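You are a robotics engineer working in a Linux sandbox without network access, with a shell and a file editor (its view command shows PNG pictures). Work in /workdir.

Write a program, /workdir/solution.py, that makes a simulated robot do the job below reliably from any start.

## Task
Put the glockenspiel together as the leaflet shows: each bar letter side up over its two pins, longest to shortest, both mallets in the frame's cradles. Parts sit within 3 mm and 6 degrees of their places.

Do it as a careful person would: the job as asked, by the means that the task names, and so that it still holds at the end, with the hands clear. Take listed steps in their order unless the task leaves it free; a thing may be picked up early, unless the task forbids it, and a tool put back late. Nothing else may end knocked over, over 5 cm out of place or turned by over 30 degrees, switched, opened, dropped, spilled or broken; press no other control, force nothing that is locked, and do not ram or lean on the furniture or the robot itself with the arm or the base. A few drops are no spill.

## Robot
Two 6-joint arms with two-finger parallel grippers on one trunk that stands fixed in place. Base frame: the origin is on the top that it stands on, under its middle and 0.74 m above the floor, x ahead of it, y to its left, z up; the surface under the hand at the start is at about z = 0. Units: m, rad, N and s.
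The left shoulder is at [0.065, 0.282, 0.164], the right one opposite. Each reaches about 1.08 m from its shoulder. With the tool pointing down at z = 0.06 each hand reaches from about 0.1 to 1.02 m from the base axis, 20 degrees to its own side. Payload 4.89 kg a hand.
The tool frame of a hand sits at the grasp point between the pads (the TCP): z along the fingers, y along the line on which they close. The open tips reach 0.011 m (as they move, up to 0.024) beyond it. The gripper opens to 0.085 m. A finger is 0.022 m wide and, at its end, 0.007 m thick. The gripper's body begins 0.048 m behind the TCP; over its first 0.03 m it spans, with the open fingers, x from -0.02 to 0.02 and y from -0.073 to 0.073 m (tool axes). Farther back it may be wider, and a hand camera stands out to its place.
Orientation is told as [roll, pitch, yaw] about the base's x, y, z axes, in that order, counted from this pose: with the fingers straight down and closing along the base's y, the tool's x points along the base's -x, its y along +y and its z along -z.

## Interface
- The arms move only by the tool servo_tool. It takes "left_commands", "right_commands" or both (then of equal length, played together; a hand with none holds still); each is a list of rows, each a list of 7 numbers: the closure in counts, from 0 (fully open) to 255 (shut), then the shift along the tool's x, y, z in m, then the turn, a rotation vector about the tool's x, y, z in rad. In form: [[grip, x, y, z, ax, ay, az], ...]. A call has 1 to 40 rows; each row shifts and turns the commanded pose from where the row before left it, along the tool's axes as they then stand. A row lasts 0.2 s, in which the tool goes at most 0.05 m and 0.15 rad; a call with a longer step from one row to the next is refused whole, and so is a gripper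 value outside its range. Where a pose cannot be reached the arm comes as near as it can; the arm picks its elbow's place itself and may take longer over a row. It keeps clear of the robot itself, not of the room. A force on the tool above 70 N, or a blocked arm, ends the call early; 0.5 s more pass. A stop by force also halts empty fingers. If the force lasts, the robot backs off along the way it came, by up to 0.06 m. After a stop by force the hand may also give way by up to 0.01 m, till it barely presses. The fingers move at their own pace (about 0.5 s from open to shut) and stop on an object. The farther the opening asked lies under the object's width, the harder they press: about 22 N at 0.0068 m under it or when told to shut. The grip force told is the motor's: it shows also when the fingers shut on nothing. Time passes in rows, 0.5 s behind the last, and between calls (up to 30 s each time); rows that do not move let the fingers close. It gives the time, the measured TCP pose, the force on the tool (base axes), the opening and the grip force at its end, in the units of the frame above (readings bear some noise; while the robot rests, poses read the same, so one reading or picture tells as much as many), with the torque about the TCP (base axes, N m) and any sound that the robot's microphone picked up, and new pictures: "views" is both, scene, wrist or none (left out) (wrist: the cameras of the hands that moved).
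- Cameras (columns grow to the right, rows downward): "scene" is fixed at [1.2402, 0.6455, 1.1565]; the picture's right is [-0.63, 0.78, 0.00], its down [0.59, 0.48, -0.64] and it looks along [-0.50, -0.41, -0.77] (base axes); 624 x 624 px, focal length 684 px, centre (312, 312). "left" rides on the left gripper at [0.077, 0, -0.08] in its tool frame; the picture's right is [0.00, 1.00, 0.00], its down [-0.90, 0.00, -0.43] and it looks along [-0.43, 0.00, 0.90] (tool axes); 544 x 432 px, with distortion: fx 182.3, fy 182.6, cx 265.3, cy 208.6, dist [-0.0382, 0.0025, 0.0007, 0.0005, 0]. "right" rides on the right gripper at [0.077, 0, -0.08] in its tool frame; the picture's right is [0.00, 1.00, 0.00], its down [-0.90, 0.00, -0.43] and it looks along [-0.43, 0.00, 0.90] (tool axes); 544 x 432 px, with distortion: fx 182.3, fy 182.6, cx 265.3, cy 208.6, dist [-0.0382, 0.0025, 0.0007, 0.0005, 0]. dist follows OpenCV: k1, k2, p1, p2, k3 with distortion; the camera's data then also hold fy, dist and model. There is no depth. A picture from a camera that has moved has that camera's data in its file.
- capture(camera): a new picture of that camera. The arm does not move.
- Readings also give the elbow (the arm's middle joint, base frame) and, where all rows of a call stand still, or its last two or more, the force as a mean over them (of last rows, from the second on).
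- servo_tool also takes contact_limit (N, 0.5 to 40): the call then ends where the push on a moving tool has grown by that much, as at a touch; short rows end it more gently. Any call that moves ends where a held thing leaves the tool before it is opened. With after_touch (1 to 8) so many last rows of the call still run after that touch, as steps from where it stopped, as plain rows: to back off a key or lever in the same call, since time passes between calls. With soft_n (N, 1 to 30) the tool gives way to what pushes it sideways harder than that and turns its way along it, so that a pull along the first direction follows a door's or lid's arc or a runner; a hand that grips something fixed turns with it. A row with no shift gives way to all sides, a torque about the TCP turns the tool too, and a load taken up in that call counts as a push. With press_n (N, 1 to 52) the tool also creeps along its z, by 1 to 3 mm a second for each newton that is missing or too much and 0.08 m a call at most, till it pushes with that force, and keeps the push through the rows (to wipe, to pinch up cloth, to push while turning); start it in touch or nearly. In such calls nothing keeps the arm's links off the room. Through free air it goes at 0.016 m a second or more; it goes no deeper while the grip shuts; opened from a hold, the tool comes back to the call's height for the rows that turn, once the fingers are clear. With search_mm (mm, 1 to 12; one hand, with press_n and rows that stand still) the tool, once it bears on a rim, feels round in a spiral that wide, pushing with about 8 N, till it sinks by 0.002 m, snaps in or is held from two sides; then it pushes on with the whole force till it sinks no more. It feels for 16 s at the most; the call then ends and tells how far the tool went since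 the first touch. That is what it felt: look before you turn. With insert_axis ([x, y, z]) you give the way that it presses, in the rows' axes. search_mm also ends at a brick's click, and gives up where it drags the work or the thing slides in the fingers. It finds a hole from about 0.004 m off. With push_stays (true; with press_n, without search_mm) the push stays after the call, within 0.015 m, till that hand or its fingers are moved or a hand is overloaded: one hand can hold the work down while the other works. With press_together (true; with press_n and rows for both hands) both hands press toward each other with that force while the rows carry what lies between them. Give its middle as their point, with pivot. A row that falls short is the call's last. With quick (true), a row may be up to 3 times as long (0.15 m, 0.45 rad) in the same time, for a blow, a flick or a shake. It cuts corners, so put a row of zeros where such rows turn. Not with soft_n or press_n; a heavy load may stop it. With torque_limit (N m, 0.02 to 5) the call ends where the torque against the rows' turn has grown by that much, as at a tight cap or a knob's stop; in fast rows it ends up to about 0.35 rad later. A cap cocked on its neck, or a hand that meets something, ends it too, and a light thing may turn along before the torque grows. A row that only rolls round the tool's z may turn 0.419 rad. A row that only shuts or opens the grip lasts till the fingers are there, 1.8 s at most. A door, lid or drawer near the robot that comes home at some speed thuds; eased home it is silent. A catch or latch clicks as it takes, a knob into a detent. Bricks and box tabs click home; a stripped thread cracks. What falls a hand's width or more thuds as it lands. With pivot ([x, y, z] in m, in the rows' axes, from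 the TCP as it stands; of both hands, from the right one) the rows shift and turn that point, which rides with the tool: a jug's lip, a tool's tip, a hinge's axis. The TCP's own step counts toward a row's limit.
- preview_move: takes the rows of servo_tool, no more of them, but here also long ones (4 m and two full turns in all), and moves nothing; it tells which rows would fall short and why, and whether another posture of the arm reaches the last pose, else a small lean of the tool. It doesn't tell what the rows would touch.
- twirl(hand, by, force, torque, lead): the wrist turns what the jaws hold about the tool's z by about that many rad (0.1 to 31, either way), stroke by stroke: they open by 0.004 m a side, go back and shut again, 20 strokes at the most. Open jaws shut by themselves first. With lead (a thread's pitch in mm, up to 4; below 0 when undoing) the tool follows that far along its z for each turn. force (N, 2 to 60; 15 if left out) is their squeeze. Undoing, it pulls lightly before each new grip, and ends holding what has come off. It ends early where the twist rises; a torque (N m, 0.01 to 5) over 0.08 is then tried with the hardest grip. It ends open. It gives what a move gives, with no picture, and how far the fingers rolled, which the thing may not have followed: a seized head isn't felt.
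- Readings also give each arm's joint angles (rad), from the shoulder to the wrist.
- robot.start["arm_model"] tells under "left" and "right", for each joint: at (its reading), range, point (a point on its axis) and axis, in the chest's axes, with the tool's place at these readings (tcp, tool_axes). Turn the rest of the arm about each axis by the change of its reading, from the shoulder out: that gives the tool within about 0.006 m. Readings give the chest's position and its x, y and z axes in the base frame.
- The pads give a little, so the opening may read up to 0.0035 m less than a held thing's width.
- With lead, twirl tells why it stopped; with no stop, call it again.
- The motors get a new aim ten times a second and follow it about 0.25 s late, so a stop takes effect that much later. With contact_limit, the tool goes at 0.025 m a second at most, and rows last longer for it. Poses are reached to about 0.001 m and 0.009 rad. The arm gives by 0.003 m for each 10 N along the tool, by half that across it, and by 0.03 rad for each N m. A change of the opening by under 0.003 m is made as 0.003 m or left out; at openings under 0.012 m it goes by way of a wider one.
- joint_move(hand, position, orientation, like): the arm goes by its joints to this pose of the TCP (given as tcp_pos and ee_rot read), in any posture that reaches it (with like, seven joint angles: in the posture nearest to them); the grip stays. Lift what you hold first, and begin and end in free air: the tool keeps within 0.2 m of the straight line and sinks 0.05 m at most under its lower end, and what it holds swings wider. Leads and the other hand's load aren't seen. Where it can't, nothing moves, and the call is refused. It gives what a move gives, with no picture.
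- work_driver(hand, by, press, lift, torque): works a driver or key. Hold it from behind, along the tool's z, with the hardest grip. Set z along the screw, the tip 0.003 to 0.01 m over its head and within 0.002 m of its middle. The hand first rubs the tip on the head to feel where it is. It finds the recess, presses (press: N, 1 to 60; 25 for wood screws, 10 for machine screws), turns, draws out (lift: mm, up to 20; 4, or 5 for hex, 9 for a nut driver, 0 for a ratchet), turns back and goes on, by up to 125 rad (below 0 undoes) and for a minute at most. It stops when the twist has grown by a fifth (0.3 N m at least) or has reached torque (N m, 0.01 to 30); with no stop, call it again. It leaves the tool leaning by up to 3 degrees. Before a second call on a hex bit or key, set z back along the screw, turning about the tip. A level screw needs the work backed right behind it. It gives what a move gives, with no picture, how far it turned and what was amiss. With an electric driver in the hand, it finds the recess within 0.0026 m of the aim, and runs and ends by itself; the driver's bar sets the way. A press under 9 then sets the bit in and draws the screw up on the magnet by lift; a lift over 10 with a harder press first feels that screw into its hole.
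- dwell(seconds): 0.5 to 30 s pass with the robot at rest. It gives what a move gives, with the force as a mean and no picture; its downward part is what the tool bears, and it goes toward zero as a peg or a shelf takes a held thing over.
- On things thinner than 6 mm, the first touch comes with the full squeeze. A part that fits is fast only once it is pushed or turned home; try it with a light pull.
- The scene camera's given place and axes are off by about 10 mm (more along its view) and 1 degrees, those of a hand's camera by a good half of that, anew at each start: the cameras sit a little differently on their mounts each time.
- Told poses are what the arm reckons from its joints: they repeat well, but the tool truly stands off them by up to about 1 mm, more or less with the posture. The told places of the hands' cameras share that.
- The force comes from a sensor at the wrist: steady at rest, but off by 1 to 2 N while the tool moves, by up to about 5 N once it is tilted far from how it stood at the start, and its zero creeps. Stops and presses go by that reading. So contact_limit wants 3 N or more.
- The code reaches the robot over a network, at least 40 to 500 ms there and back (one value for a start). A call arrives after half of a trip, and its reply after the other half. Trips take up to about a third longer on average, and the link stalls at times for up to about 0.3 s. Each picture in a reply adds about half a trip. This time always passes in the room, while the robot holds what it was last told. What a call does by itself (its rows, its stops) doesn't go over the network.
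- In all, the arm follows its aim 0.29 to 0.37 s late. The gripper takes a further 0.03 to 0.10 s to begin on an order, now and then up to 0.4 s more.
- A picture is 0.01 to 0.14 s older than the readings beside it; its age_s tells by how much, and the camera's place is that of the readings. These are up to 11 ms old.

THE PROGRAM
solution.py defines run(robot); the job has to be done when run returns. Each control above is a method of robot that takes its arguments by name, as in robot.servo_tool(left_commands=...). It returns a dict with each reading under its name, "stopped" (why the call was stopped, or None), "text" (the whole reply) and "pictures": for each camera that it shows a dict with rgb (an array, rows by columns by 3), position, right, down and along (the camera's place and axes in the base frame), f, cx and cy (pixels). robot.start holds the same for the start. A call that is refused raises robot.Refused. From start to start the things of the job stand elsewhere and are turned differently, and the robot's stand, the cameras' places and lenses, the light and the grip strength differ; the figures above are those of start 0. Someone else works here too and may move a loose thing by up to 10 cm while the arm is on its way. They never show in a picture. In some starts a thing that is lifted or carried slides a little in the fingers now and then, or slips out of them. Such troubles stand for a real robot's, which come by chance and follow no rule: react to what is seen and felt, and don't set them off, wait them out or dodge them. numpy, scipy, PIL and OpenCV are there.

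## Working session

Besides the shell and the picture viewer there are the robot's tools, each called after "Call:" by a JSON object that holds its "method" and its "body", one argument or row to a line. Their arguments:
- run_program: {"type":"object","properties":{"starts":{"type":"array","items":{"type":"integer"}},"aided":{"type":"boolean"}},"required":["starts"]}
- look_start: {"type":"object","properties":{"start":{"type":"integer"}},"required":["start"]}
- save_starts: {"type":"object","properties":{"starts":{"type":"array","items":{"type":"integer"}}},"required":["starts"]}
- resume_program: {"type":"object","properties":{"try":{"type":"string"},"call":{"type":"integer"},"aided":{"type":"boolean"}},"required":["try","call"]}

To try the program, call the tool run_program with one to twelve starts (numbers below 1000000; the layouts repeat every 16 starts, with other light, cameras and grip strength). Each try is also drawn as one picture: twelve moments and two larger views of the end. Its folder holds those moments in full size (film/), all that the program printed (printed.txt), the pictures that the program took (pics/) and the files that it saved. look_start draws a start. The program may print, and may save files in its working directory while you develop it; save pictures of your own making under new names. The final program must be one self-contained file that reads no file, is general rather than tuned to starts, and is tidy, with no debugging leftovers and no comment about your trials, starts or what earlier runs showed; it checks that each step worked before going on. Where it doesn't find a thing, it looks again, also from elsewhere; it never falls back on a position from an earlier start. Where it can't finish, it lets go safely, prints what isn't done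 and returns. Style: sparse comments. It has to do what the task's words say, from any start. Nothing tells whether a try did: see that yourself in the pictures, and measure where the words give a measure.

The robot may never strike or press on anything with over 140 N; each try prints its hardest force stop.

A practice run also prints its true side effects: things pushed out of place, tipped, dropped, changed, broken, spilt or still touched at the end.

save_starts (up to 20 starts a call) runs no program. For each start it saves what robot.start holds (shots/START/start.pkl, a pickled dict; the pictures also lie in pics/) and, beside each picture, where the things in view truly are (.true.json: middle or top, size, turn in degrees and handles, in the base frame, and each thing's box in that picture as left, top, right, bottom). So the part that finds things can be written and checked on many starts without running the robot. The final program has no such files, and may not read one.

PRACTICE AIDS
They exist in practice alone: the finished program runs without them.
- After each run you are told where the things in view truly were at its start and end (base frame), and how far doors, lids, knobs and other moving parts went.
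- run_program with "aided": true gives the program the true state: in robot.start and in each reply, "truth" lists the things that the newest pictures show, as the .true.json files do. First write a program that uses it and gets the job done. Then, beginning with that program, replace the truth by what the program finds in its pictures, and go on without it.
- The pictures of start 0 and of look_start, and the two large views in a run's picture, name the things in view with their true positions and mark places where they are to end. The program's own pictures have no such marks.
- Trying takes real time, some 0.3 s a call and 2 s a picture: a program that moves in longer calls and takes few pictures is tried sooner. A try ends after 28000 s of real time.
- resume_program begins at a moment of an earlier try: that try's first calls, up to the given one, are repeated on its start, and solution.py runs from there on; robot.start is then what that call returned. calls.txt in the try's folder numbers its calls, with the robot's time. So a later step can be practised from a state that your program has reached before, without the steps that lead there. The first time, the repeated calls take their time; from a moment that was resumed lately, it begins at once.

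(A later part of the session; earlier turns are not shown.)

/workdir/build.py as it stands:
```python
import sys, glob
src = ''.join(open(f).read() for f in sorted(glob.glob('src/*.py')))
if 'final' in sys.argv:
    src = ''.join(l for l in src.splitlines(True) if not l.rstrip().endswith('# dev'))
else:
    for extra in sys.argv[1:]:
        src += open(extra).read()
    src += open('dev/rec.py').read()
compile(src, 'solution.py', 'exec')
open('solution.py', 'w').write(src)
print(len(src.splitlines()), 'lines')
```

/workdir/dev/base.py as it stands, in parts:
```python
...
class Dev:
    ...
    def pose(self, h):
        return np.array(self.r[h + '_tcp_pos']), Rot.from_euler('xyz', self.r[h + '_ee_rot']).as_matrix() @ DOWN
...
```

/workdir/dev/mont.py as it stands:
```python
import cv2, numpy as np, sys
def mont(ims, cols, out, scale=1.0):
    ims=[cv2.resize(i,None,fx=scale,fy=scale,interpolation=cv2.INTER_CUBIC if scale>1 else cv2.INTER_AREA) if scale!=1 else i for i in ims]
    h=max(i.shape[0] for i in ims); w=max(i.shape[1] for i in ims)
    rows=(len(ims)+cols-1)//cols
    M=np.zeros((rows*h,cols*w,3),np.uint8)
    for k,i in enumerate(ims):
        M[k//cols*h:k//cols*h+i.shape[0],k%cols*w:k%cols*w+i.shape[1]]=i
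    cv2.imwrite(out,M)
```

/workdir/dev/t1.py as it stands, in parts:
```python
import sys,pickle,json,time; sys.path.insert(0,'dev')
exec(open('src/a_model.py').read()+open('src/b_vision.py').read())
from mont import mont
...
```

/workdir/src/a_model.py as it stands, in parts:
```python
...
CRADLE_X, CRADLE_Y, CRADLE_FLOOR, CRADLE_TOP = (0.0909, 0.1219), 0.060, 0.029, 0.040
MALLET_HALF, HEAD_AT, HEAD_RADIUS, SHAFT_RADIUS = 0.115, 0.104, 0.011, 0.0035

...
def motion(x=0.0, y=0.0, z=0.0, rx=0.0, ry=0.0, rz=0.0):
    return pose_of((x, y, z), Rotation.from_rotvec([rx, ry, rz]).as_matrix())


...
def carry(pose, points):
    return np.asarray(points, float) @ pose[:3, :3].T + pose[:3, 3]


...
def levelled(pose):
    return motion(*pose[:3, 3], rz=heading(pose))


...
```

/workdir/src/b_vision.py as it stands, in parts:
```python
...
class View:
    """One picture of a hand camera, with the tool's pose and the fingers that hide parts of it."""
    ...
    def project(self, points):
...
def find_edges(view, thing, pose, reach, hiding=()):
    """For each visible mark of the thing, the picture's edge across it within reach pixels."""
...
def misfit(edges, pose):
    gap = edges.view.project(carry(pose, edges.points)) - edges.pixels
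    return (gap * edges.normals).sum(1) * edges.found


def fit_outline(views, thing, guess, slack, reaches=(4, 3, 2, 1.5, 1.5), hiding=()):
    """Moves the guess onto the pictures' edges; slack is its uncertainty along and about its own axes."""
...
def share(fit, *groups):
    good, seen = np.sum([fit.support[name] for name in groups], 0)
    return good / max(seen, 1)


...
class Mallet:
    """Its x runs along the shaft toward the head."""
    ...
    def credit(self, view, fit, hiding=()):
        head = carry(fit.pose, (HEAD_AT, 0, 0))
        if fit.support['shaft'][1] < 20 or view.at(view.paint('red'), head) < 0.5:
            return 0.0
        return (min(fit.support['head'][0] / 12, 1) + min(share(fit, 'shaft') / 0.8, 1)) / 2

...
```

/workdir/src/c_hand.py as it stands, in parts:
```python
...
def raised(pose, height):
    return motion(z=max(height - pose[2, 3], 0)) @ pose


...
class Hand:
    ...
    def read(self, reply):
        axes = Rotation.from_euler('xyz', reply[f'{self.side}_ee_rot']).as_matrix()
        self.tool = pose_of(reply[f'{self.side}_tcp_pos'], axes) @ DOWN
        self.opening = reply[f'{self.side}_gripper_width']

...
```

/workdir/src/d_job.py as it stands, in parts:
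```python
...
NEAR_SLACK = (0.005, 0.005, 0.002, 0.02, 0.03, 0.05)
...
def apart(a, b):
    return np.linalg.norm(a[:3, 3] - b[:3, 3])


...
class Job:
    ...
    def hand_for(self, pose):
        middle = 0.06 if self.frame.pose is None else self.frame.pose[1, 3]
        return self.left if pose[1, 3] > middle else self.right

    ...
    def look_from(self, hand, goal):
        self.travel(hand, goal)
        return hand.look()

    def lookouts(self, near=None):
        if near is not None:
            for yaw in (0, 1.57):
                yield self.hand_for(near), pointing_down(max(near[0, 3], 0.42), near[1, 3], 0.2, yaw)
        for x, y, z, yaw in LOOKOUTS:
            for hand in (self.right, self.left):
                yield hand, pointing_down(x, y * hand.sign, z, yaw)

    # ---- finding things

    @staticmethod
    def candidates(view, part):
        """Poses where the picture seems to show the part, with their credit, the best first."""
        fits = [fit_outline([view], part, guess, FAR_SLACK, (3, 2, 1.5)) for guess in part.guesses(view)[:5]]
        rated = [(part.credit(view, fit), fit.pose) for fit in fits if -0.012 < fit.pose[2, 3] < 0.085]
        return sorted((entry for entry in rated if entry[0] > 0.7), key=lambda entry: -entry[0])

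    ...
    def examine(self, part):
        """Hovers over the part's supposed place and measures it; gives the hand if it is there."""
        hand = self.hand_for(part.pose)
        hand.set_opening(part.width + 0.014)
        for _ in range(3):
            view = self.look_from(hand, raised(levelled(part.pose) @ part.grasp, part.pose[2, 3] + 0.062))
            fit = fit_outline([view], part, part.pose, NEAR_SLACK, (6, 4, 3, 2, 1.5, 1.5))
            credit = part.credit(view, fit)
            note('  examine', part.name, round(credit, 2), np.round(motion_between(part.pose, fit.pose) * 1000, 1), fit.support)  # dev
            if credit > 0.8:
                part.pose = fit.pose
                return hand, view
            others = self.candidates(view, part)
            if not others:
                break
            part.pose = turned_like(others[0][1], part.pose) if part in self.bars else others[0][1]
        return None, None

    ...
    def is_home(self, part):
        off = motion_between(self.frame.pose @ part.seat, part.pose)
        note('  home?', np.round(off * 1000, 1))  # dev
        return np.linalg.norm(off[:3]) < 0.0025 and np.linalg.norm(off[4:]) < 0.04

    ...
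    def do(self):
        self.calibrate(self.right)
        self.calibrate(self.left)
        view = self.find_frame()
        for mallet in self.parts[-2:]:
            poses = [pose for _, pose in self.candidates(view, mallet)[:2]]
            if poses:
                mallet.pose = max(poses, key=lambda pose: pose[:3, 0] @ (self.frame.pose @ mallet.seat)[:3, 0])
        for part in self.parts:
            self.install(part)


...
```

```bash
cd /workdir; cut -c1-230 runs/005_start0/printed.txt | sed -n '1,40p;88,135p'
```

```text
[8] mount [ -7.6   6.9  -2.5 -15.2  -5.   -3.8] 24 0.051 [ 0.3 -0.  -0.  -0.3  0.   0.  -0. ]
[16] mount [-1.2  3.8 -1.8 -5.   2.2  2.2] 23 0.073 [ 0.2 -0.2 -0.   0.1  0.1 -0.2]
[18] frame [(array([ 0.4274,  0.0928, -0.0007]), np.float64(0.001), {'felt': (351, 416), 'pin': (177, 208), 'cradle': (155, 169)}), (array([0.4273, 0.0809, 0.0022]), np.float64(0.001), {'felt': (268, 416), 'pin': (46, 208), 'cradl
[18] long red bar
[20]   examine long red bar 1.0 [-0.   0.5 -0.5 -0.8 10.3 -3.5] {'side': (75, 76), 'end': (14, 14), 'hole': (16, 16), 'other hole': (16, 16)}
[20]   home? [ -24.   176.3  -24.8  -16.1   10.9 1650.6]
[26]   held 0.9 [  0.4   0.1   0.9   0.1 -17.8   0.6] {'side': (51, 51), 'end': (7, 7), 'hole': (16, 16), 'other hole': (13, 16)}
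[26]   refit [ 0.5  0.3  0.5  0.3 -1.5  0.7] {'felt': (129, 192), 'pin': (82, 91), 'cradle': (64, 82)}
[32]   examine long red bar 0.97 [-0.2  0.1  0.8 -0.4 -1.9 -1. ] {'side': (76, 76), 'end': (14, 14), 'hole': (16, 16), 'other hole': (11, 16)}
[32]   home? [-0.2  0.1  0.8 -0.4 -1.9 -1. ]
[32] long orange bar
[34]   examine long orange bar 1.0 [-0.5 -0.3 -0.7  0.1  6.2 -1.7] {'side': (72, 72), 'end': (14, 14), 'hole': (16, 16), 'other hole': (16, 16)}
[34]   home? [ -13.  -524.   -25.    -6.4    5.8 1499.8]
[41]   held 1.0 [ 0.5 -0.1  0.8 -0.  -6.1  1. ] {'side': (60, 60), 'end': (14, 14), 'hole': (16, 16), 'other hole': (16, 16)}
[41]   refit [-1.2  0.1  0.2  0.2 -1.4  4.4] {'felt': (171, 214), 'pin': (85, 99), 'cradle': (74, 85)}
[48]   examine long orange bar 1.0 [-0.2  0.2  1.6 -0.9 -7.1 -0.5] {'side': (72, 72), 'end': (14, 14), 'hole': (16, 16), 'other hole': (15, 16)}
[48]   home? [-0.2  0.2  1.6 -0.9 -7.1 -0.5]
[48] long yellow bar
[50]   examine long yellow bar 1.0 [-0.2 -0.3 -0.1 -1.4  1.4 -2.6] {'side': (68, 68), 'end': (14, 14), 'hole': (16, 16), 'other hole': (16, 16)}
[50]   home? [-166.1  225.6  -24.6   -0.2    5.9 1647.2]
[56]   held 0.9 [ 0.6  0.2  0.9 -0.  -6.1  0.1] {'side': (52, 52), 'end': (7, 7), 'hole': (16, 16), 'other hole': (16, 16)}
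[56]   refit [ 1.  -0.8  0.1  0.1 -0.6 -5.7] {'felt': (152, 198), 'pin': (82, 104), 'cradle': (45, 53)}
[62]   examine long yellow bar 1.0 [  0.4   0.4   1.7  -0.6 -10.5  -3.6] {'side': (68, 68), 'end': (14, 14), 'hole': (16, 16), 'other hole': (16, 16)}
[62]   home? [  0.4   0.4   1.7  -0.6 -10.5  -3.6]
[62] long green bar
[64]   examine long green bar 1.0 [ 0.1 -0.1  0.   0.   7.6  5.3] {'side': (64, 64), 'end': (14, 14), 'hole': (16, 16), 'other hole': (16, 16)}
[64]   home? [-156.4 -454.2  -24.3   -6.6    1.  1501.3]
[70]    STOP stopped in row 4 (left hand): the held thing left the tool; the commanded pose is now the measured one
[70]   LOST 0.0 [0.5747 0.4258 0.1103]
[73]   examine long green bar 0.0 [ -1.    1.8  -1.   -0.9 -20.8 -21.6] {'side': (14, 64), 'end': (3, 14), 'hole': (7, 16), 'other hole': (0, 16)}
[75]   examine long green bar 1.0 [-0.3  0.1 -0.3  0.4 -5.5  0.7] {'side': (64, 64), 'end': (14, 14), 'hole': (16, 16), 'other hole': (16, 16)}
[75]   home? [-158.6 -454.2  -24.3    3.3   -3.6 1513.3]
[81]   held 1.0 [ 0.5 -0.6  0.4 -0.   2.8 -0.1] {'side': (52, 52), 'end': (13, 14), 'hole': (16, 16), 'other hole': (15, 16)}
[81]   refit [-0.9  0.7  0.  -0.1 -0.5  5.7] {'felt': (171, 220), 'pin': (104, 115), 'cradle': (31, 39)}
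[88]   examine long green bar 1.0 [ -0.9   0.9   1.    0.6 -10.3  -2.5] {'side': (64, 64), 'end': (14, 14), 'hole': (16, 16), 'other hole': (14, 16)}
[88]   home? [ -0.9   0.9   1.    0.6 -10.3  -2.5]
[88] long teal bar
[90]   examine long teal bar 1.0 [-0.2  0.4 -0.1 -1.3 -1.6 -5.1] {'side': (60, 60), 'end': (14, 14), 'hole': (16, 16), 'other hole': (16, 16)}
[90]   home? [  73.   304.5  -24.6    5.7   -2.8 1648. ]
[96]   held 1.0 [ 0.1 -0.4 -0.3  0.  11.3 -3.8] {'side': (42, 42), 'end': (13, 14), 'hole': (16, 16), 'other hole': (15, 16)}
[195]   refit [-0.2 -0.1  0.1 -0.1 -0.5  5.5] {'felt': (53, 75), 'pin': (82, 91), 'cradle': (42, 50)}
[201]   examine short green bar 1.0 [ 0.5 -0.4  0.7 -0.6 -4.4 -0.1] {'side': (44, 44), 'end': (14, 14), 'hole': (13, 16), 'other hole': (14, 16)}
[201]   home? [ 0.5 -0.4  0.7 -0.6 -4.4 -0.1]
[201] short teal bar
[203]   examine short teal bar 1.0 [ 0.   0.1 -0.3  0.4 -3.9  0.9] {'side': (40, 40), 'end': (14, 14), 'hole': (16, 16), 'other hole': (16, 16)}
[203]   home? [-111.  -216.5  -24.3    3.5   -3.6 1495.6]
[209]   held 1.0 [ 0.2 -0.2 -0.   0.1  2.6  0.3] {'side': (30, 30), 'end': (14, 14), 'hole': (16, 16), 'other hole': (14, 16)}
[209]   refit [ 0.2 -0.2  0.  -0.2 -0.3 -0.8] {'felt': (30, 46), 'pin': (70, 78), 'cradle': (52, 61)}
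[215]   examine short teal bar 0.99 [-0.5 -1.2  0.4  0.8 -1.5  2.9] {'side': (39, 40), 'end': (14, 14), 'hole': (16, 16), 'other hole': (14, 16)}
[215]   home? [-0.5 -1.2  0.4  0.8 -1.5  2.9]
[215] short blue bar
[217]   examine short blue bar 1.0 [-0.1 -0.   0.   1.1  7.8  1.9] {'side': (36, 36), 'end': (14, 14), 'hole': (16, 16), 'other hole': (16, 16)}
[217]   home? [-118.3  528.8  -24.3   -4.8    2.8 1648.1]
[224]   held 1.0 [  0.3  -0.1   0.   -0.3 -16.2   5.2] {'side': (23, 23), 'end': (14, 14), 'hole': (16, 16), 'other hole': (14, 16)}
[224]   refit [-0.  -0.1 -0.1  0.   0.1 -5.7] {'felt': (10, 24), 'pin': (68, 78), 'cradle': (50, 63)}
[231]   examine short blue bar 1.0 [ 1.1 -0.2  0.6 -0.1 -0.3 -6.6] {'side': (36, 36), 'end': (14, 14), 'hole': (15, 16), 'other hole': (14, 16)}
[231]   home? [ 1.1 -0.2  0.6 -0.1 -0.3 -6.6]
[231] inner mallet
[234]   examine inner mallet 0.54 [-1.  -2.1 -0.8  0.   4.2 -5.7] {'head': (4, 13), 'shaft': (47, 78)}
[236]   search inner mallet [array([0.643, 0.091, 0.02 ]), array([0.606, 0.077, 0.019])]
[238]   examine inner mallet 0.54 [-0.8 -2.3  0.3  0.  -4.7 -1.5] {'head': (4, 13), 'shaft': (47, 78)}
[240]   examine inner mallet 0.85 [ 0.3 -0.4 -0.5  0.  -8.5  0. ] {'head': (13, 13), 'shaft': (44, 78)}
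[240]   home? [    5.9   120.3    -6.2   -30.5    -1.6 -3038.9]
[246]   held 1.0 [ -0.2  -0.5   0.3  -0.  -13.2   2.7] {'head': (12, 13), 'shaft': (23, 24)}
[246]   refit [-0.2  0.2  0.4 -0.2  0.1  2.4] {'felt': (23, 29), 'pin': (43, 57), 'cradle': (76, 90)}
[253]   examine inner mallet 0.73 [-0.6 -0.6 -1.1  0.   2.6  2.7] {'head': (13, 13), 'shaft': (29, 78)}
[255]   examine inner mallet 0.0 [-1.8  0.1 -0.3 -0.   1.5 15.4] {'head': (1, 13), 'shaft': (21, 78)}
[257]   search inner mallet [array([0.522, 0.087, 0.019]), array([ 0.512, -0.028,  0.026])]
[260]   examine inner mallet 0.58 [ -1.4   1.4  -0.6   0.    6.1 -10.2] {'head': (6, 13), 'shaft': (41, 78)}
[262]   examine inner mallet 0.84 [ 0.1  0.  -0.4 -0.  -4.8 -0. ] {'head': (13, 13), 'shaft': (43, 78)}
[262]   home? [ -0.   -0.7  -3.9   0.  -17.2   2.9]
[268]   held 1.0 [  0.1   0.1   0.1   0.  -12.6  -4.9] {'head': (12, 13), 'shaft': (23, 25)}
[268]   refit [ 0.4 -0.2  0.4 -0.2  0.5  0.5] {'felt': (17, 29), 'pin': (41, 57), 'cradle': (79, 93)}
[275]   examine inner mallet 0.72 [-0.8 -0.2 -0.8  0.  -0.7  8. ] {'head': (13, 13), 'shaft': (27, 78)}
[277]   examine inner mallet 0.75 [  0.1   0.3  -0.1   0.  -13.9  -2.3] {'head': (13, 13), 'shaft': (31, 78)}
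[279]   search inner mallet [array([0.523, 0.087, 0.019]), array([ 0.508, -0.02 ,  0.034])]
[282]   examine inner mallet 0.5 [  0.7   0.4  -0.    0.   -3.4 -14.6] {'head': (2, 13), 'shaft': (52, 78)}
[284]   examine inner mallet 0.62 [ 0.3  1.  -0.4  0.  -8.7 -6.8] {'head': (13, 13), 'shaft': (15, 78)}
[286]   examine inner mallet 0.84 [-0.  -0.6 -0.4  0.  -4.7  6.1] {'head': (13, 13), 'shaft': (43, 78)}
[286]   home? [ -0.1  -0.9  -3.9  -0.  -11.7  11.4]
[292]   held 1.0 [ -0.    0.2   0.1   0.  -10.8   0. ] {'head': (13, 13), 'shaft': (21, 24)}
[292]   refit [ 0.2  0.2  0.5 -0.3  0.4 -0.2] {'felt': (23, 29), 'pin': (46, 57), 'cradle': (68, 92)}
[299]   examine inner mallet 0.72 [-0.3 -1.  -1.3  0.  -0.5 10.8] {'head': (13, 13), 'shaft': (27, 78)}
[301]   search inner mallet [array([0.522, 0.088, 0.02 ]), array([ 0.51 , -0.021,  0.031])]
[304]   examine inner mallet 0.56 [ 2.4  1.7 -0.9 -0.   6.7 -8.8] {'head': (5, 13), 'shaft': (44, 78)}
[306]   examine inner mallet 0.72 [-1.1  0.5 -0.3 -0.   6.7 -2.4] {'head': (13, 13), 'shaft': (28, 78)}
[308]   examine inner mallet 0.84 [-0.4 -1.  -0.4 -0.   1.7  3.9] {'head': (13, 13), 'shaft': (43, 78)}
[308]   home? [ 10.9  82.5  -6.    0.4  -8.2 105.4]
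```

View /workdir/runs/005_start0/film.png

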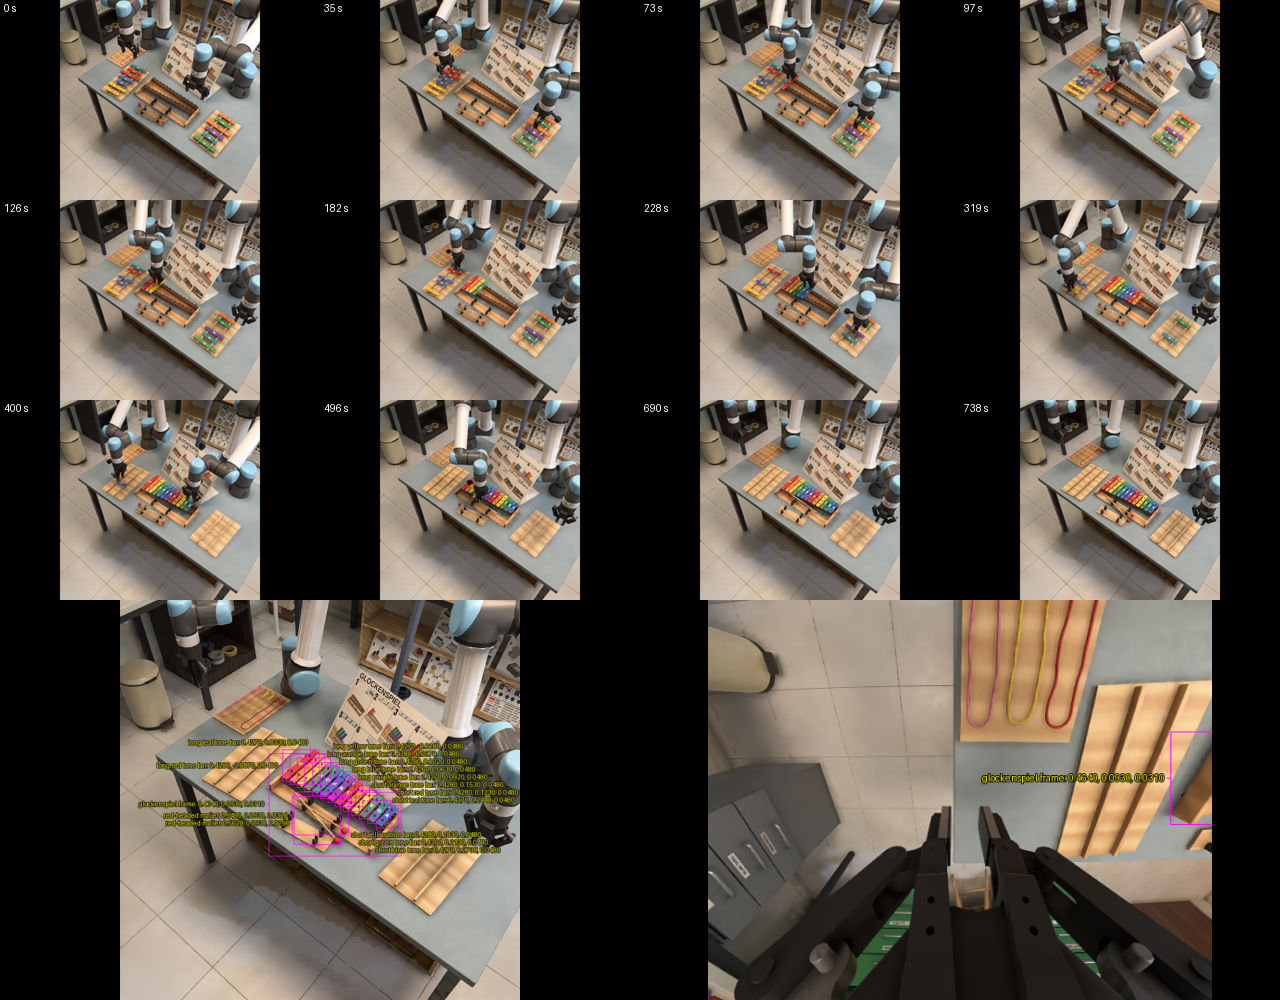

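```bash
cd /workdir; cat > dev/rp.py <<'EOF'
import sys,pickle,json,time,glob,os; sys.path.insert(0,'dev')
def note(*a): print(*a)
exec(''.join(open(f).read() for f in sorted(glob.glob('src/*.py'))))
from mont import mont
np.set_printoptions(suppress=True, linewidth=200)
class Run:
    def __init__(s,k):
        s.dir=glob.glob(f'runs/{int(k):03d}_*')[0]; s.rec=pickle.load(open(s.dir+'/log.pkl','rb'))
        s.looks={l['n']:l for l in s.rec['looks']}; s.calls={c['n']:c for c in s.rec['calls']}
    def rgb(s,n): return cv2.imread(f"{s.dir}/pics/{n:03d}_{s.looks[n]['side']}.png")[...,::-1].copy()
    def view(s,n,mount=None):
        l=s.looks[n]; return View(dict(l['pic'],rgb=s.rgb(n)),l['tool'],l['mount'] if mount is None else mount,l['opening'])
def draw(v,items=(),k=3,crop=None,gamma=1.0):
    im=cv2.resize((255*(np.clip(v.rgb[...,::-1],0,255)/255)**gamma).astype(np.uint8),None,fx=k,fy=k,interpolation=cv2.INTER_CUBIC)
    P=lambda p:tuple(int(round(x)) for x in (p+0.5)*k-0.5)
    for thing,pose,*hid in items:
        e=find_edges(v,thing,pose,1.5,*hid); m=misfit(e,pose)
        for p,q,f,d in zip(v.project(carry(pose,e.points)),e.pixels,e.found,m):
            cv2.circle(im,P(p),1,(0,255,0) if f and abs(d)<0.8 else (255,0,255),-1)
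    if crop: im=im[crop[1]*k:crop[3]*k,crop[0]*k:crop[2]*k]
    return im
EOF
cat > dev/t5.py <<'EOF'
import sys; sys.path.insert(0,'dev')
from rp import *
R=Run(5); F=motion(0.4274,0.0928); m=Mallet(0)
print([ (t['name'],t['centre']) for t in R.calls[253]['r']['truth'] if 'mallet' in t['name']])
ims=[draw(R.view(240),[(m,motion(0.601,0.083,0.031,rz=np.radians(-84)))],crop=(190,70,340,330))]
ims+=[draw(R.view(246),[],crop=(190,70,340,330))]
ims+=[draw(R.view(253),[(m,F@m.seat)],crop=(190,70,340,330))]
ims+=[draw(R.view(253),[],crop=(190,70,340,330))]
mont(ims,4,'v/a.png')
EOF
python dev/t5.py; grep -n "" runs/005_start0/calls.txt | sed -n 66,72p | cut -c1-250
```

```text
[('red-headed mallet', [0.518, 0.093, 0.032]), ('red-headed mallet', [0.601, 0.083, 0.031])]
66:66 134.8 s servo_tool
67:67 136.3 s servo_tool
68:68 137.7 s servo_tool
69:69 141.7 s servo_tool
70:70 142.9 s servo_tool
71:71 143.0 s capture
72:72 144.3 s servo_tool[ WARN:0@0.465] global loadsave.cpp:275 findDecoder imread_('runs/005_start0/pics/240_right.png'): can't open/read file: check file path/integrity
Traceback (most recent call last):
  File "/workdir/dev/t5.py", line 5, in <module>
    ims=[draw(R.view(240),[(m,motion(0.601,0.083,0.031,rz=np.radians(-84)))],crop=(190,70,340,330))]
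              ~~~~~~^^^^^
  File "/workdir/dev/rp.py", line 12, in view
    l=s.looks[n]; return View(dict(l['pic'],rgb=s.rgb(n)),l['tool'],l['mount'] if mount is None else mount,l['opening'])
                                                ~~~~~^^^
  File "/workdir/dev/rp.py", line 10, in rgb
    def rgb(s,n): return cv2.imread(f"{s.dir}/pics/{n:03d}_{s.looks[n]['side']}.png")[...,::-1].copy()
                         ~~~~~~~~~~~~~~~~~~~~~~~~~~~~~~~~~~~~~~~~~~~~~~~~~~~~~~~~~~~~^^^^^^^^^^
TypeError: 'NoneType' object is not subscriptable
```

View /workdir/v/a.png

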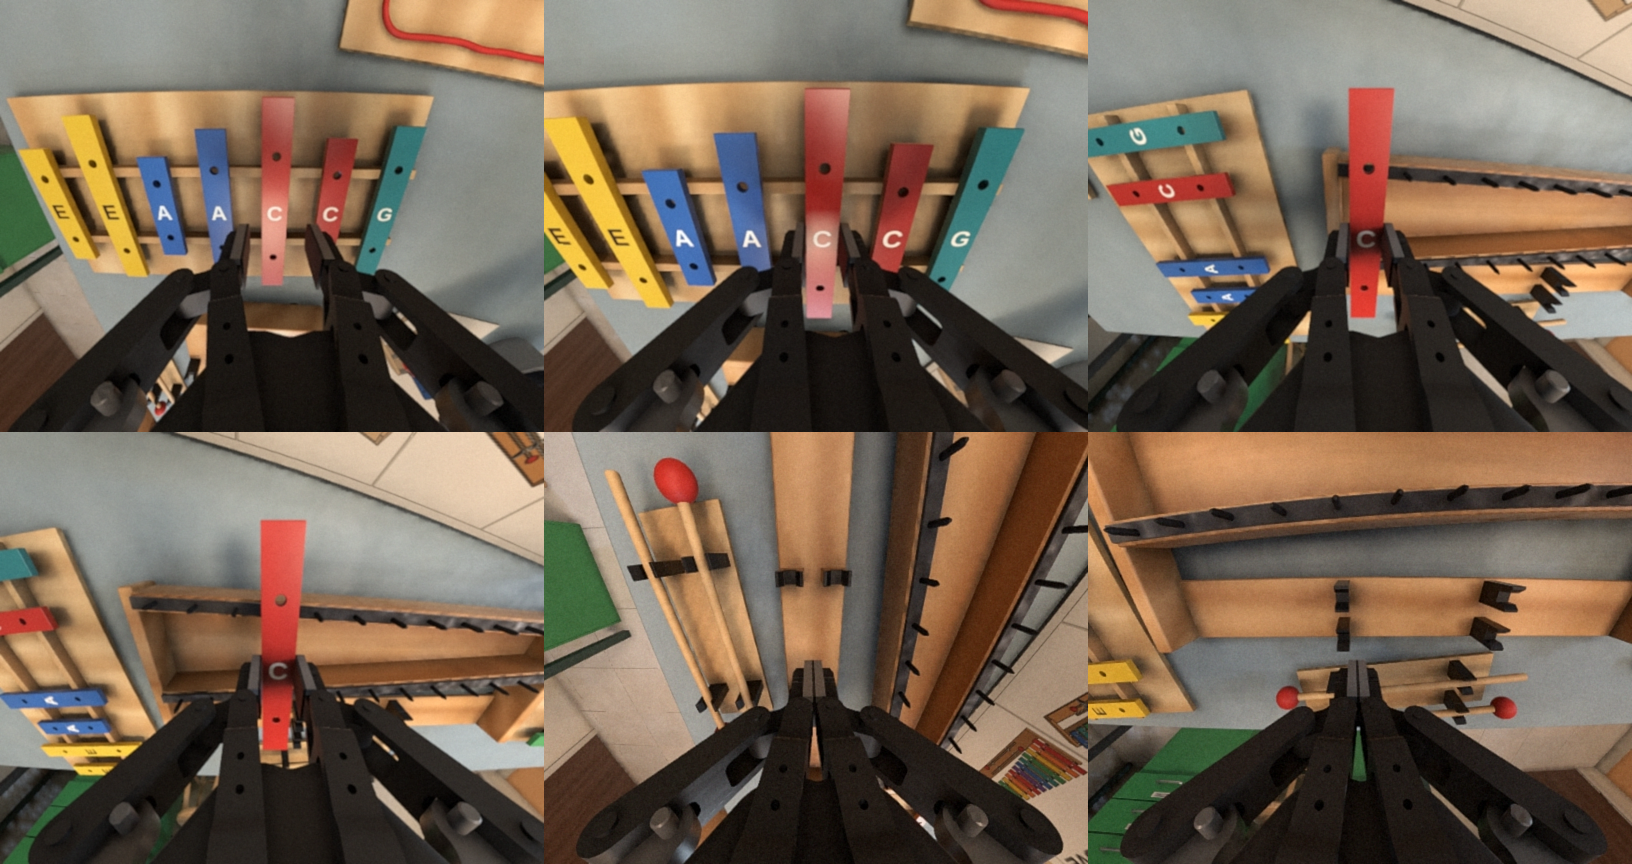

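```bash
cd /workdir; ls runs/005_start0/pics/*.png | xargs -n1 basename | tr '\n' ' '; python -c "
import pickle; r=pickle.load(open('runs/005_start0/log.pkl','rb')); print([(l['n'],l['side'][0]) for l in r['looks']])"
```

```text
000_left.png 000_right.png 000_scene.png 002_right.png 005_right.png 007_right.png 010_right.png 013_left.png 015_left.png 018_left.png 021_left.png 024_right.png 026_right.png 034_right.png 042_right.png 044_left.png 053_left.png 063_right.png 065_right.png 073_right.png 080_right.png 082_left.png 091_left.png 093_left.png 095_left.png 102_left.png 111_right.png 113_right.png 120_right.png 127_right.png 129_right.png 136_right.png 143_right.png 145_left.png 153_left.png 161_right.png 164_right.png 170_right.png 178_left.png 181_left.png 187_left.png 194_left.png 196_right.png 204_right.png 206_right.png 208_right.png 215_right.png 222_left.png 225_left.png 231_left.png 237_left.png 240_left.png 246_left.png 252_left.png 255_right.png 262_right.png 270_left.png 273_right.png 275_right.png 278_right.png 280_right.png 286_right.png 294_left.png 296_left.png 298_left.png 301_right.png 303_right.png 310_right.png 317_left.png 319_left.png 322_left.png 325_right.png 327_right.png 329_right.png 335_right.png 343_left.png 345_left.png 348_right.png 350_right.png 352_right.png 359_right.png 363_right.png 367_right.png 371_right.png 378_right.png 381_right.png 383_right.png 385_right.png 387_right.png 389_right.png 391_right.png 393_left.png 395_left.png 398_right.png 400_left.png 404_right.png 406_right.png 408_right.png 410_right.png 412_right.png 414_right.png 416_right.png 419_left.png 423_right.png 429_right.png 435_right.png 437_right.png 439_right.png 444_right.png 450_right.png [(2, 'r'), (4, 'r'), (6, 'r'), (8, 'r'), (10, 'l'), (12, 'l'), (14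, 'l'), (16, 'l'), (18, 'r'), (20, 'r'), (26, 'r'), (32, 'r'), (34, 'l'), (41, 'l'), (48, 'r'), (50, 'r'), (56, 'r'), (62, 'r'), (64, 'l'), (71, 'l'), (73, 'l'), (75, 'l'), (81, 'l'), (88, 'r'), (90, 'r'), (96, 'r'), (102, 'r'), (104, 'r'), (110, 'r'), (116, 'r'), (118, 'l'), (125, 'l'), (132, 'r'), (134, 'r'), (140, 'r'), (147, 'l'), (149, 'l'), (155, 'l'), (161, 'l'), (163, 'r'), (170, 'r'), (172, 'r'), (174, 'r'), (180, 'r'), (187, 'l'), (189, 'l'), (195, 'l'), (201, 'l'), (203, 'l'), (209, 'l'), (215, 'l'), (217, 'r'), (224, 'r'), (231, 'l'), (234, 'r'), (236, 'r'), (238, 'r'), (240, 'r'), (246, 'r'), (253, 'l'), (255, 'l'), (257, 'l'), (260, 'r'), (262, 'r'), (268, 'r'), (275, 'l'), (277, 'l'), (279, 'l'), (282, 'r'), (284, 'r'), (286, 'r'), (292, 'r'), (299, 'l'), (301, 'l'), (304, 'r'), (306, 'r'), (308, 'r'), (314, 'r'), (318, 'r'), (322, 'r'), (326, 'r'), (333, 'r'), (335, 'r'), (337, 'r'), (339, 'r'), (341, 'r'), (343, 'r'), (345, 'r'), (347, 'l'), (349, 'l'), (352, 'r'), (354, 'l'), (357, 'r'), (359, 'r'), (361, 'r'), (363, 'r'), (365, 'r'), (367, 'r'), (369, 'r'), (372, 'l'), (375, 'r'), (381, 'r'), (387, 'r'), (389, 'r'), (391, 'r'), (396, 'r'), (401, 'r')]
```

```bash
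cd /workdir; python - <<'EOF'
s=open('dev/rp.py').read()
s=s.replace("""    def rgb(s,n): return cv2.imread(f"{s.dir}/pics/{n:03d}_{s.looks[n]['side']}.png")[...,::-1].copy()""",
"""        s.files=dict(zip(s.looks,sorted((f for f in glob.glob(s.dir+'/pics/*.png') if '/000_' not in f),key=lambda f:int(os.path.basename(f).split('_')[0]))))
    def rgb(s,n): return cv2.imread(s.files[n])[...,::-1].copy()""")
open('dev/rp.py','w').write(s)
EOF
python dev/t5.py
```

```text
[('red-headed mallet', [0.518, 0.093, 0.032]), ('red-headed mallet', [0.601, 0.083, 0.031])]
```

View /workdir/v/a.png

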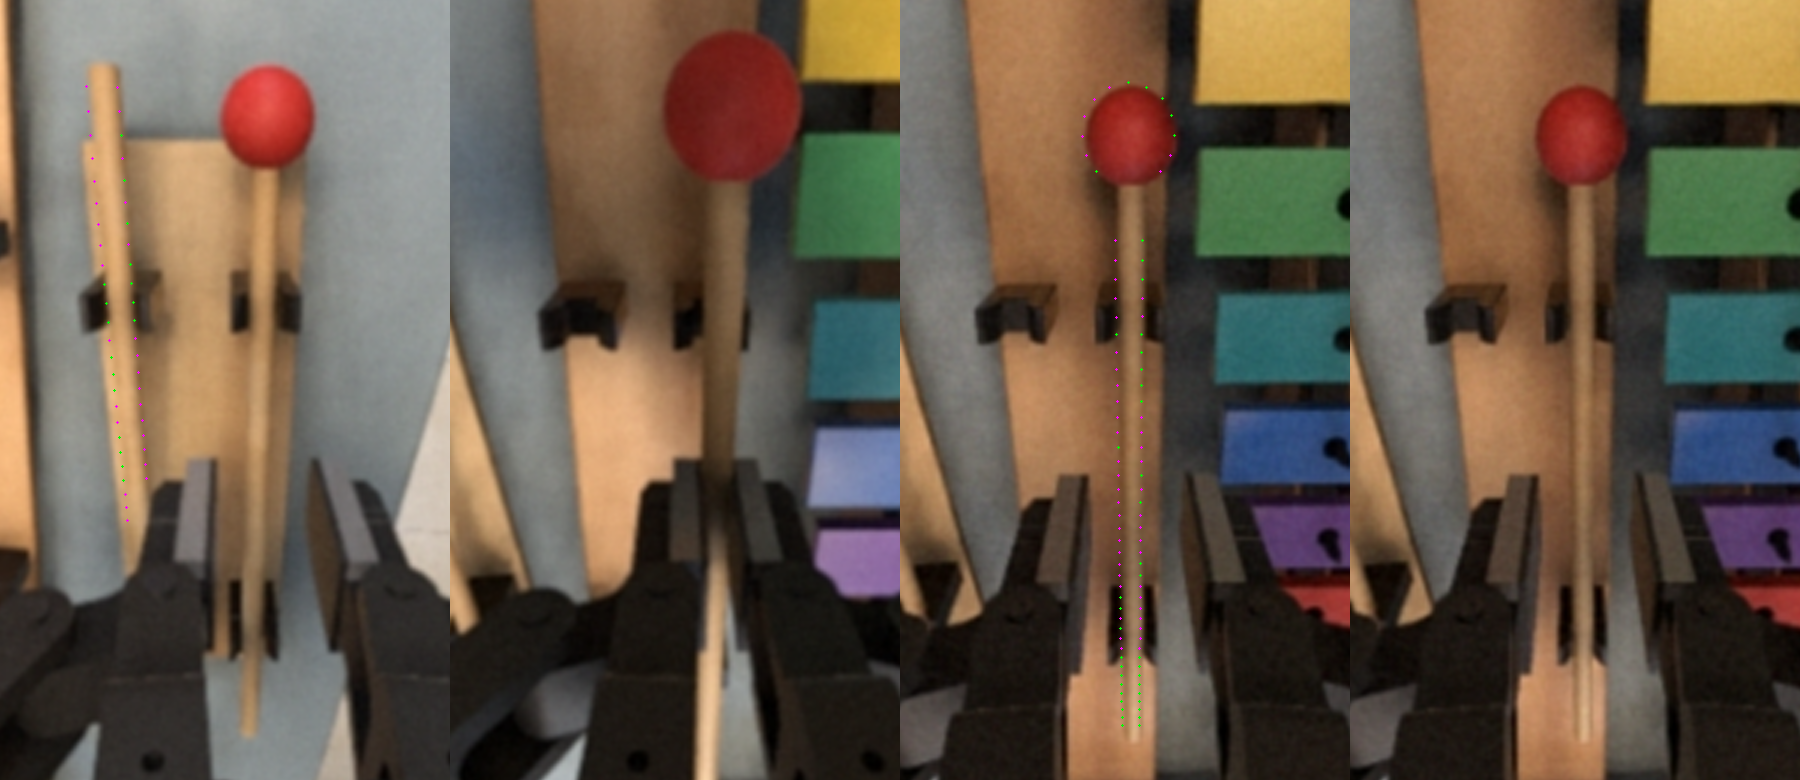

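```bash
cd /workdir; cat > dev/t6.py <<'EOF'
import sys; sys.path.insert(0,'dev')
from rp import *
R=Run(sys.argv[1])
for n in range(int(sys.argv[2]),int(sys.argv[3])+1):
    c=R.calls[n]; r=c['r']
    if c['name']=='capture':
        print(n,'capture',[(t['name'],t['centre'],t['yaw'],t['tilt']) for t in r.get('truth',[]) if len(sys.argv)>4 and sys.argv[4] in t['name']]); continue
    h=[k for k in c['kw'] if k.endswith('commands')][0].split('_')[0]
    print(n,h,len(c['kw'][h+'_commands']),'t',r['time_s'],r[h+'_tcp_pos'],r[h+'_ee_rot'],'w',r[h+'_gripper_width'],r[h+'_finger_force'],'F',r[h+'_force'],r[h+'_ft_torque'],r['stopped'],[k for k in r if 'sound' in k])
EOF
python dev/t6.py 5 64 75 'long green'; python dev/t6.py 5 241 253; grep -n -i "stop\|lost\|text" runs/005_start0/printed.txt | cut -c1-200
```

```text
64 capture [('long green tone bar', [0.584, 0.457, 0.023], 176.0, 0)]
65 left 3 t 132.8 [0.5846, 0.4564, 0.0637] [-0.003, -0.005, 1.501] w 0.036 0.1 F [-0.4, 0.6, 0.1] [-0.08, -0.06, 0.01] None []
66 left 6 t 134.8 [0.5853, 0.4559, 0.0457] [-0.003, -0.005, 1.501] w 0.036 0.0 F [-0.3, 0.2, 0.2] [-0.02, -0.07, -0.02] None []
67 left 3 t 136.3 [0.5853, 0.4559, 0.046] [0.004, 0.0, 1.501] w 0.0221 21.8 F [-0.6, 0.1, 0.9] [-0.01, -0.05, 0.0] None []
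68 left 3 t 137.7 [0.5849, 0.456, 0.0658] [0.004, 0.002, 1.501] w 0.0221 21.7 F [-0.6, 0.8, -1.3] [-0.12, -0.09, 0.0] None []
69 right 16 t 141.7 [0.4485, -0.5593, 0.1991] [0.004, 0.0, -0.002] w 0.0365 0.0 F [0.0, -0.1, 0.4] [0.0, 0.02, -0.02] None []
70 left 19 t 142.9 [0.5747, 0.4258, 0.1103] [-0.003, -0.004, 1.403] w 0.0 17.1 F [-0.6, 1.7, -0.3] [-0.23, -0.08, 0.0] stopped in row 4 (left hand): the held thing left the tool; the commanded pose is now the measured one []
71 capture [('long green tone bar', [0.586, 0.457, 0.023], 177.0, 0)]
72 left 2 t 144.3 [0.5742, 0.4265, 0.0918] [-0.004, -0.002, 1.401] w 0.036 0.0 F [-0.7, 0.3, 0.2] [-0.06, -0.11, 0.02] None []
73 capture [('long green tone bar', [0.586, 0.457, 0.023], 177.0, 0)]
74 left 2 t 145.8 [0.5859, 0.4566, 0.0846] [0.004, 0.005, 1.513] w 0.036 0.0 F [-1.3, 0.4, -0.4] [-0.07, -0.2, 0.01] None []
75 capture [('long green tone bar', [0.586, 0.457, 0.023], 177.0, 0)]
241 right 3 t 448.4 [0.6361, 0.1111, 0.0633] [0.0, 0.002, -1.468] w 0.0211 0.1 F [0.4, 0.2, 0.6] [-0.04, 0.07, 0.01] None []
242 right 6 t 450.3 [0.636, 0.1112, 0.046] [0.0, 0.002, -1.468] w 0.0211 0.0 F [0.0, -0.5, 1.1] [0.07, 0.03, 0.01] None []
243 right 3 t 451.9 [0.6359, 0.1112, 0.0459] [0.0, 0.002, -1.468] w 0.0065 21.5 F [-0.2, -0.5, 1.0] [0.07, 0.01, 0.02] None []
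244 right 3 t 453.3 [0.636, 0.111, 0.0659] [0.0, 0.002, -1.468] w 0.0065 21.1 F [0.2, 0.6, 1.0] [-0.08, 0.04, 0.0] None []
245 right 26 t 459.2 [0.5177, 0.0666, 0.0778] [0.002, -0.014, 1.569] w 0.0065 21.5 F [0.0, 0.3, 0.7] [-0.04, 0.01, 0.01] None []
246 capture []
247 right 2 t 460.6 [0.5181, 0.0666, 0.0768] [0.0, -0.027, 1.567] w 0.0065 20.9 F [-0.1, -0.2, 0.7] [0.02, 0.01, 0.01] None []
248 right 10 t 463.4 [0.518, 0.0665, 0.0511] [0.0, -0.027, 1.567] w 0.0065 21.5 F [-0.4, -0.6, 0.9] [0.08, -0.04, 0.01] None []
249 right 3 t 465.2 [0.518, 0.0665, 0.0511] [0.005, -0.034, 1.567] w 0.0127 0.0 F [0.2, -0.3, 1.1] [0.03, 0.05, 0.02] None []
250 right 3 t 466.5 [0.5182, 0.0665, 0.0703] [0.005, -0.034, 1.567] w 0.0127 0.0 F [0.0, 0.1, 0.3] [-0.01, 0.02, -0.01] None []
251 right 19 t 471.2 [0.4515, -0.5607, 0.1994] [0.003, -0.003, 0.005] w 0.0127 0.0 F [-0.5, 0.4, 0.9] [-0.06, -0.05, 0.0] None []
252 left 16 t 475.2 [0.5168, 0.0676, 0.0951] [-0.003, 0.0, 1.567] w 0.0211 0.1 F [-0.9, 0.4, -0.2] [-0.05, -0.1, 0.03] None []
253 capture []
28:[70]    STOP stopped in row 4 (left hand): the held thing left the tool; the commanded pose is now the measured one
29:[70]   LOST 0.0 [0.5747 0.4258 0.1103]
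75:[169]    STOP stopped in row 5 (right hand): the held thing left the tool; the commanded pose is now the measured one
76:[169]   LOST 0.0 [ 0.6059 -0.1736  0.1102]
138:[316]    STOP stopped in row 6 (right hand): the force on the tool changed by as much as was asked; the commanded pose now lies on the row's line, as far along as the tool got
142:[320]    STOP stopped in row 6 (right hand): the force on the tool changed by as much as was asked; the commanded pose now lies on the row's line, as far along as the tool got
146:[324]    STOP stopped in row 6 (right hand): the force on the tool changed by as much as was asked; the commanded pose now lies on the row's line, as far along as the tool got
150:[328]    STOP stopped in row 6 (right hand): the force on the tool changed by as much as was asked; the commanded pose now lies on the row's line, as far along as the tool got
180:[393]    STOP stopped in row 2 (right hand): the force on the tool changed by as much as was asked; the commanded pose now lies on the row's line, as far along as the tool got
184:[398]    STOP stopped in row 2 (right hand): the force on the tool changed by as much as was asked; the commanded pose now lies on the row's line, as far along as the tool got
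188:[403]    STOP stopped in row 2 (right hand): the force on the tool changed by as much as was asked; the commanded pose now lies on the row's line, as far along as the tool got
```

```bash
cd /workdir; python - <<'EOF'
s=open('src/a_model.py').read()
s=s.replace("0.115, 0.104, 0.011, 0.0035","0.115, 0.104, 0.0108, 0.0032")
open('src/a_model.py','w').write(s)
s=open('src/b_vision.py').read()
s=s.replace("""        return (min(fit.support['head'][0] / 12, 1) + min(share(fit, 'shaft') / 0.8, 1)) / 2""",
"""        return 0.7 * share(fit, 'head') + 0.3 * min(share(fit, 'shaft') / 0.6, 1)""")
s=s.replace("if fit.support['shaft'][1] < 20 or","if fit.support['shaft'][1] < 16 or fit.support['head'][1] < 8 or")
open('src/b_vision.py','w').write(s)
s=open('src/d_job.py').read()
s=s.replace("""        middle = 0.06 if self.frame.pose is None else self.frame.pose[1, 3]
""","""        for hand in (self.right, self.left):
            if apart(hand.tool, pose) < 0.12:
                return hand
        middle = 0.06 if self.frame.pose is None else self.frame.pose[1, 3] + 0.03
""")
s=s.replace("""            view = self.look_from(hand, raised(levelled(part.pose) @ part.grasp, part.pose[2, 3] + 0.062))
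            fit = fit_outline([view], part, part.pose, NEAR_SLACK, (6, 4, 3, 2, 1.5, 1.5))
""","""            hover = raised(levelled(part.pose) @ part.grasp, part.pose[2, 3] + 0.062)
            views = [] if part in self.bars else [self.look_from(hand, hover @ motion(0, 0.05, -0.02))]
            view = self.look_from(hand, hover)
            fit = fit_outline(views + [view], part, part.pose, NEAR_SLACK if part in self.bars else (.01,.01,.01,.001,.05,.05), (6, 4, 3, 2, 1.5, 1.5))
""")
s=s.replace("return np.linalg.norm(off[:3]) < 0.0025 and","return np.linalg.norm(off[:2]) < 0.0025 and abs(off[2]) < 0.003 and")
s=s.replace("""            poses = [pose for _, pose in self.candidates(view, mallet)[:2]]""","""            poses = [pose for _, pose in self.candidates(view, mallet)[:3]]""")
open('src/d_job.py','w').write(s)
EOF
python build.py
```

```text
890 lines
```

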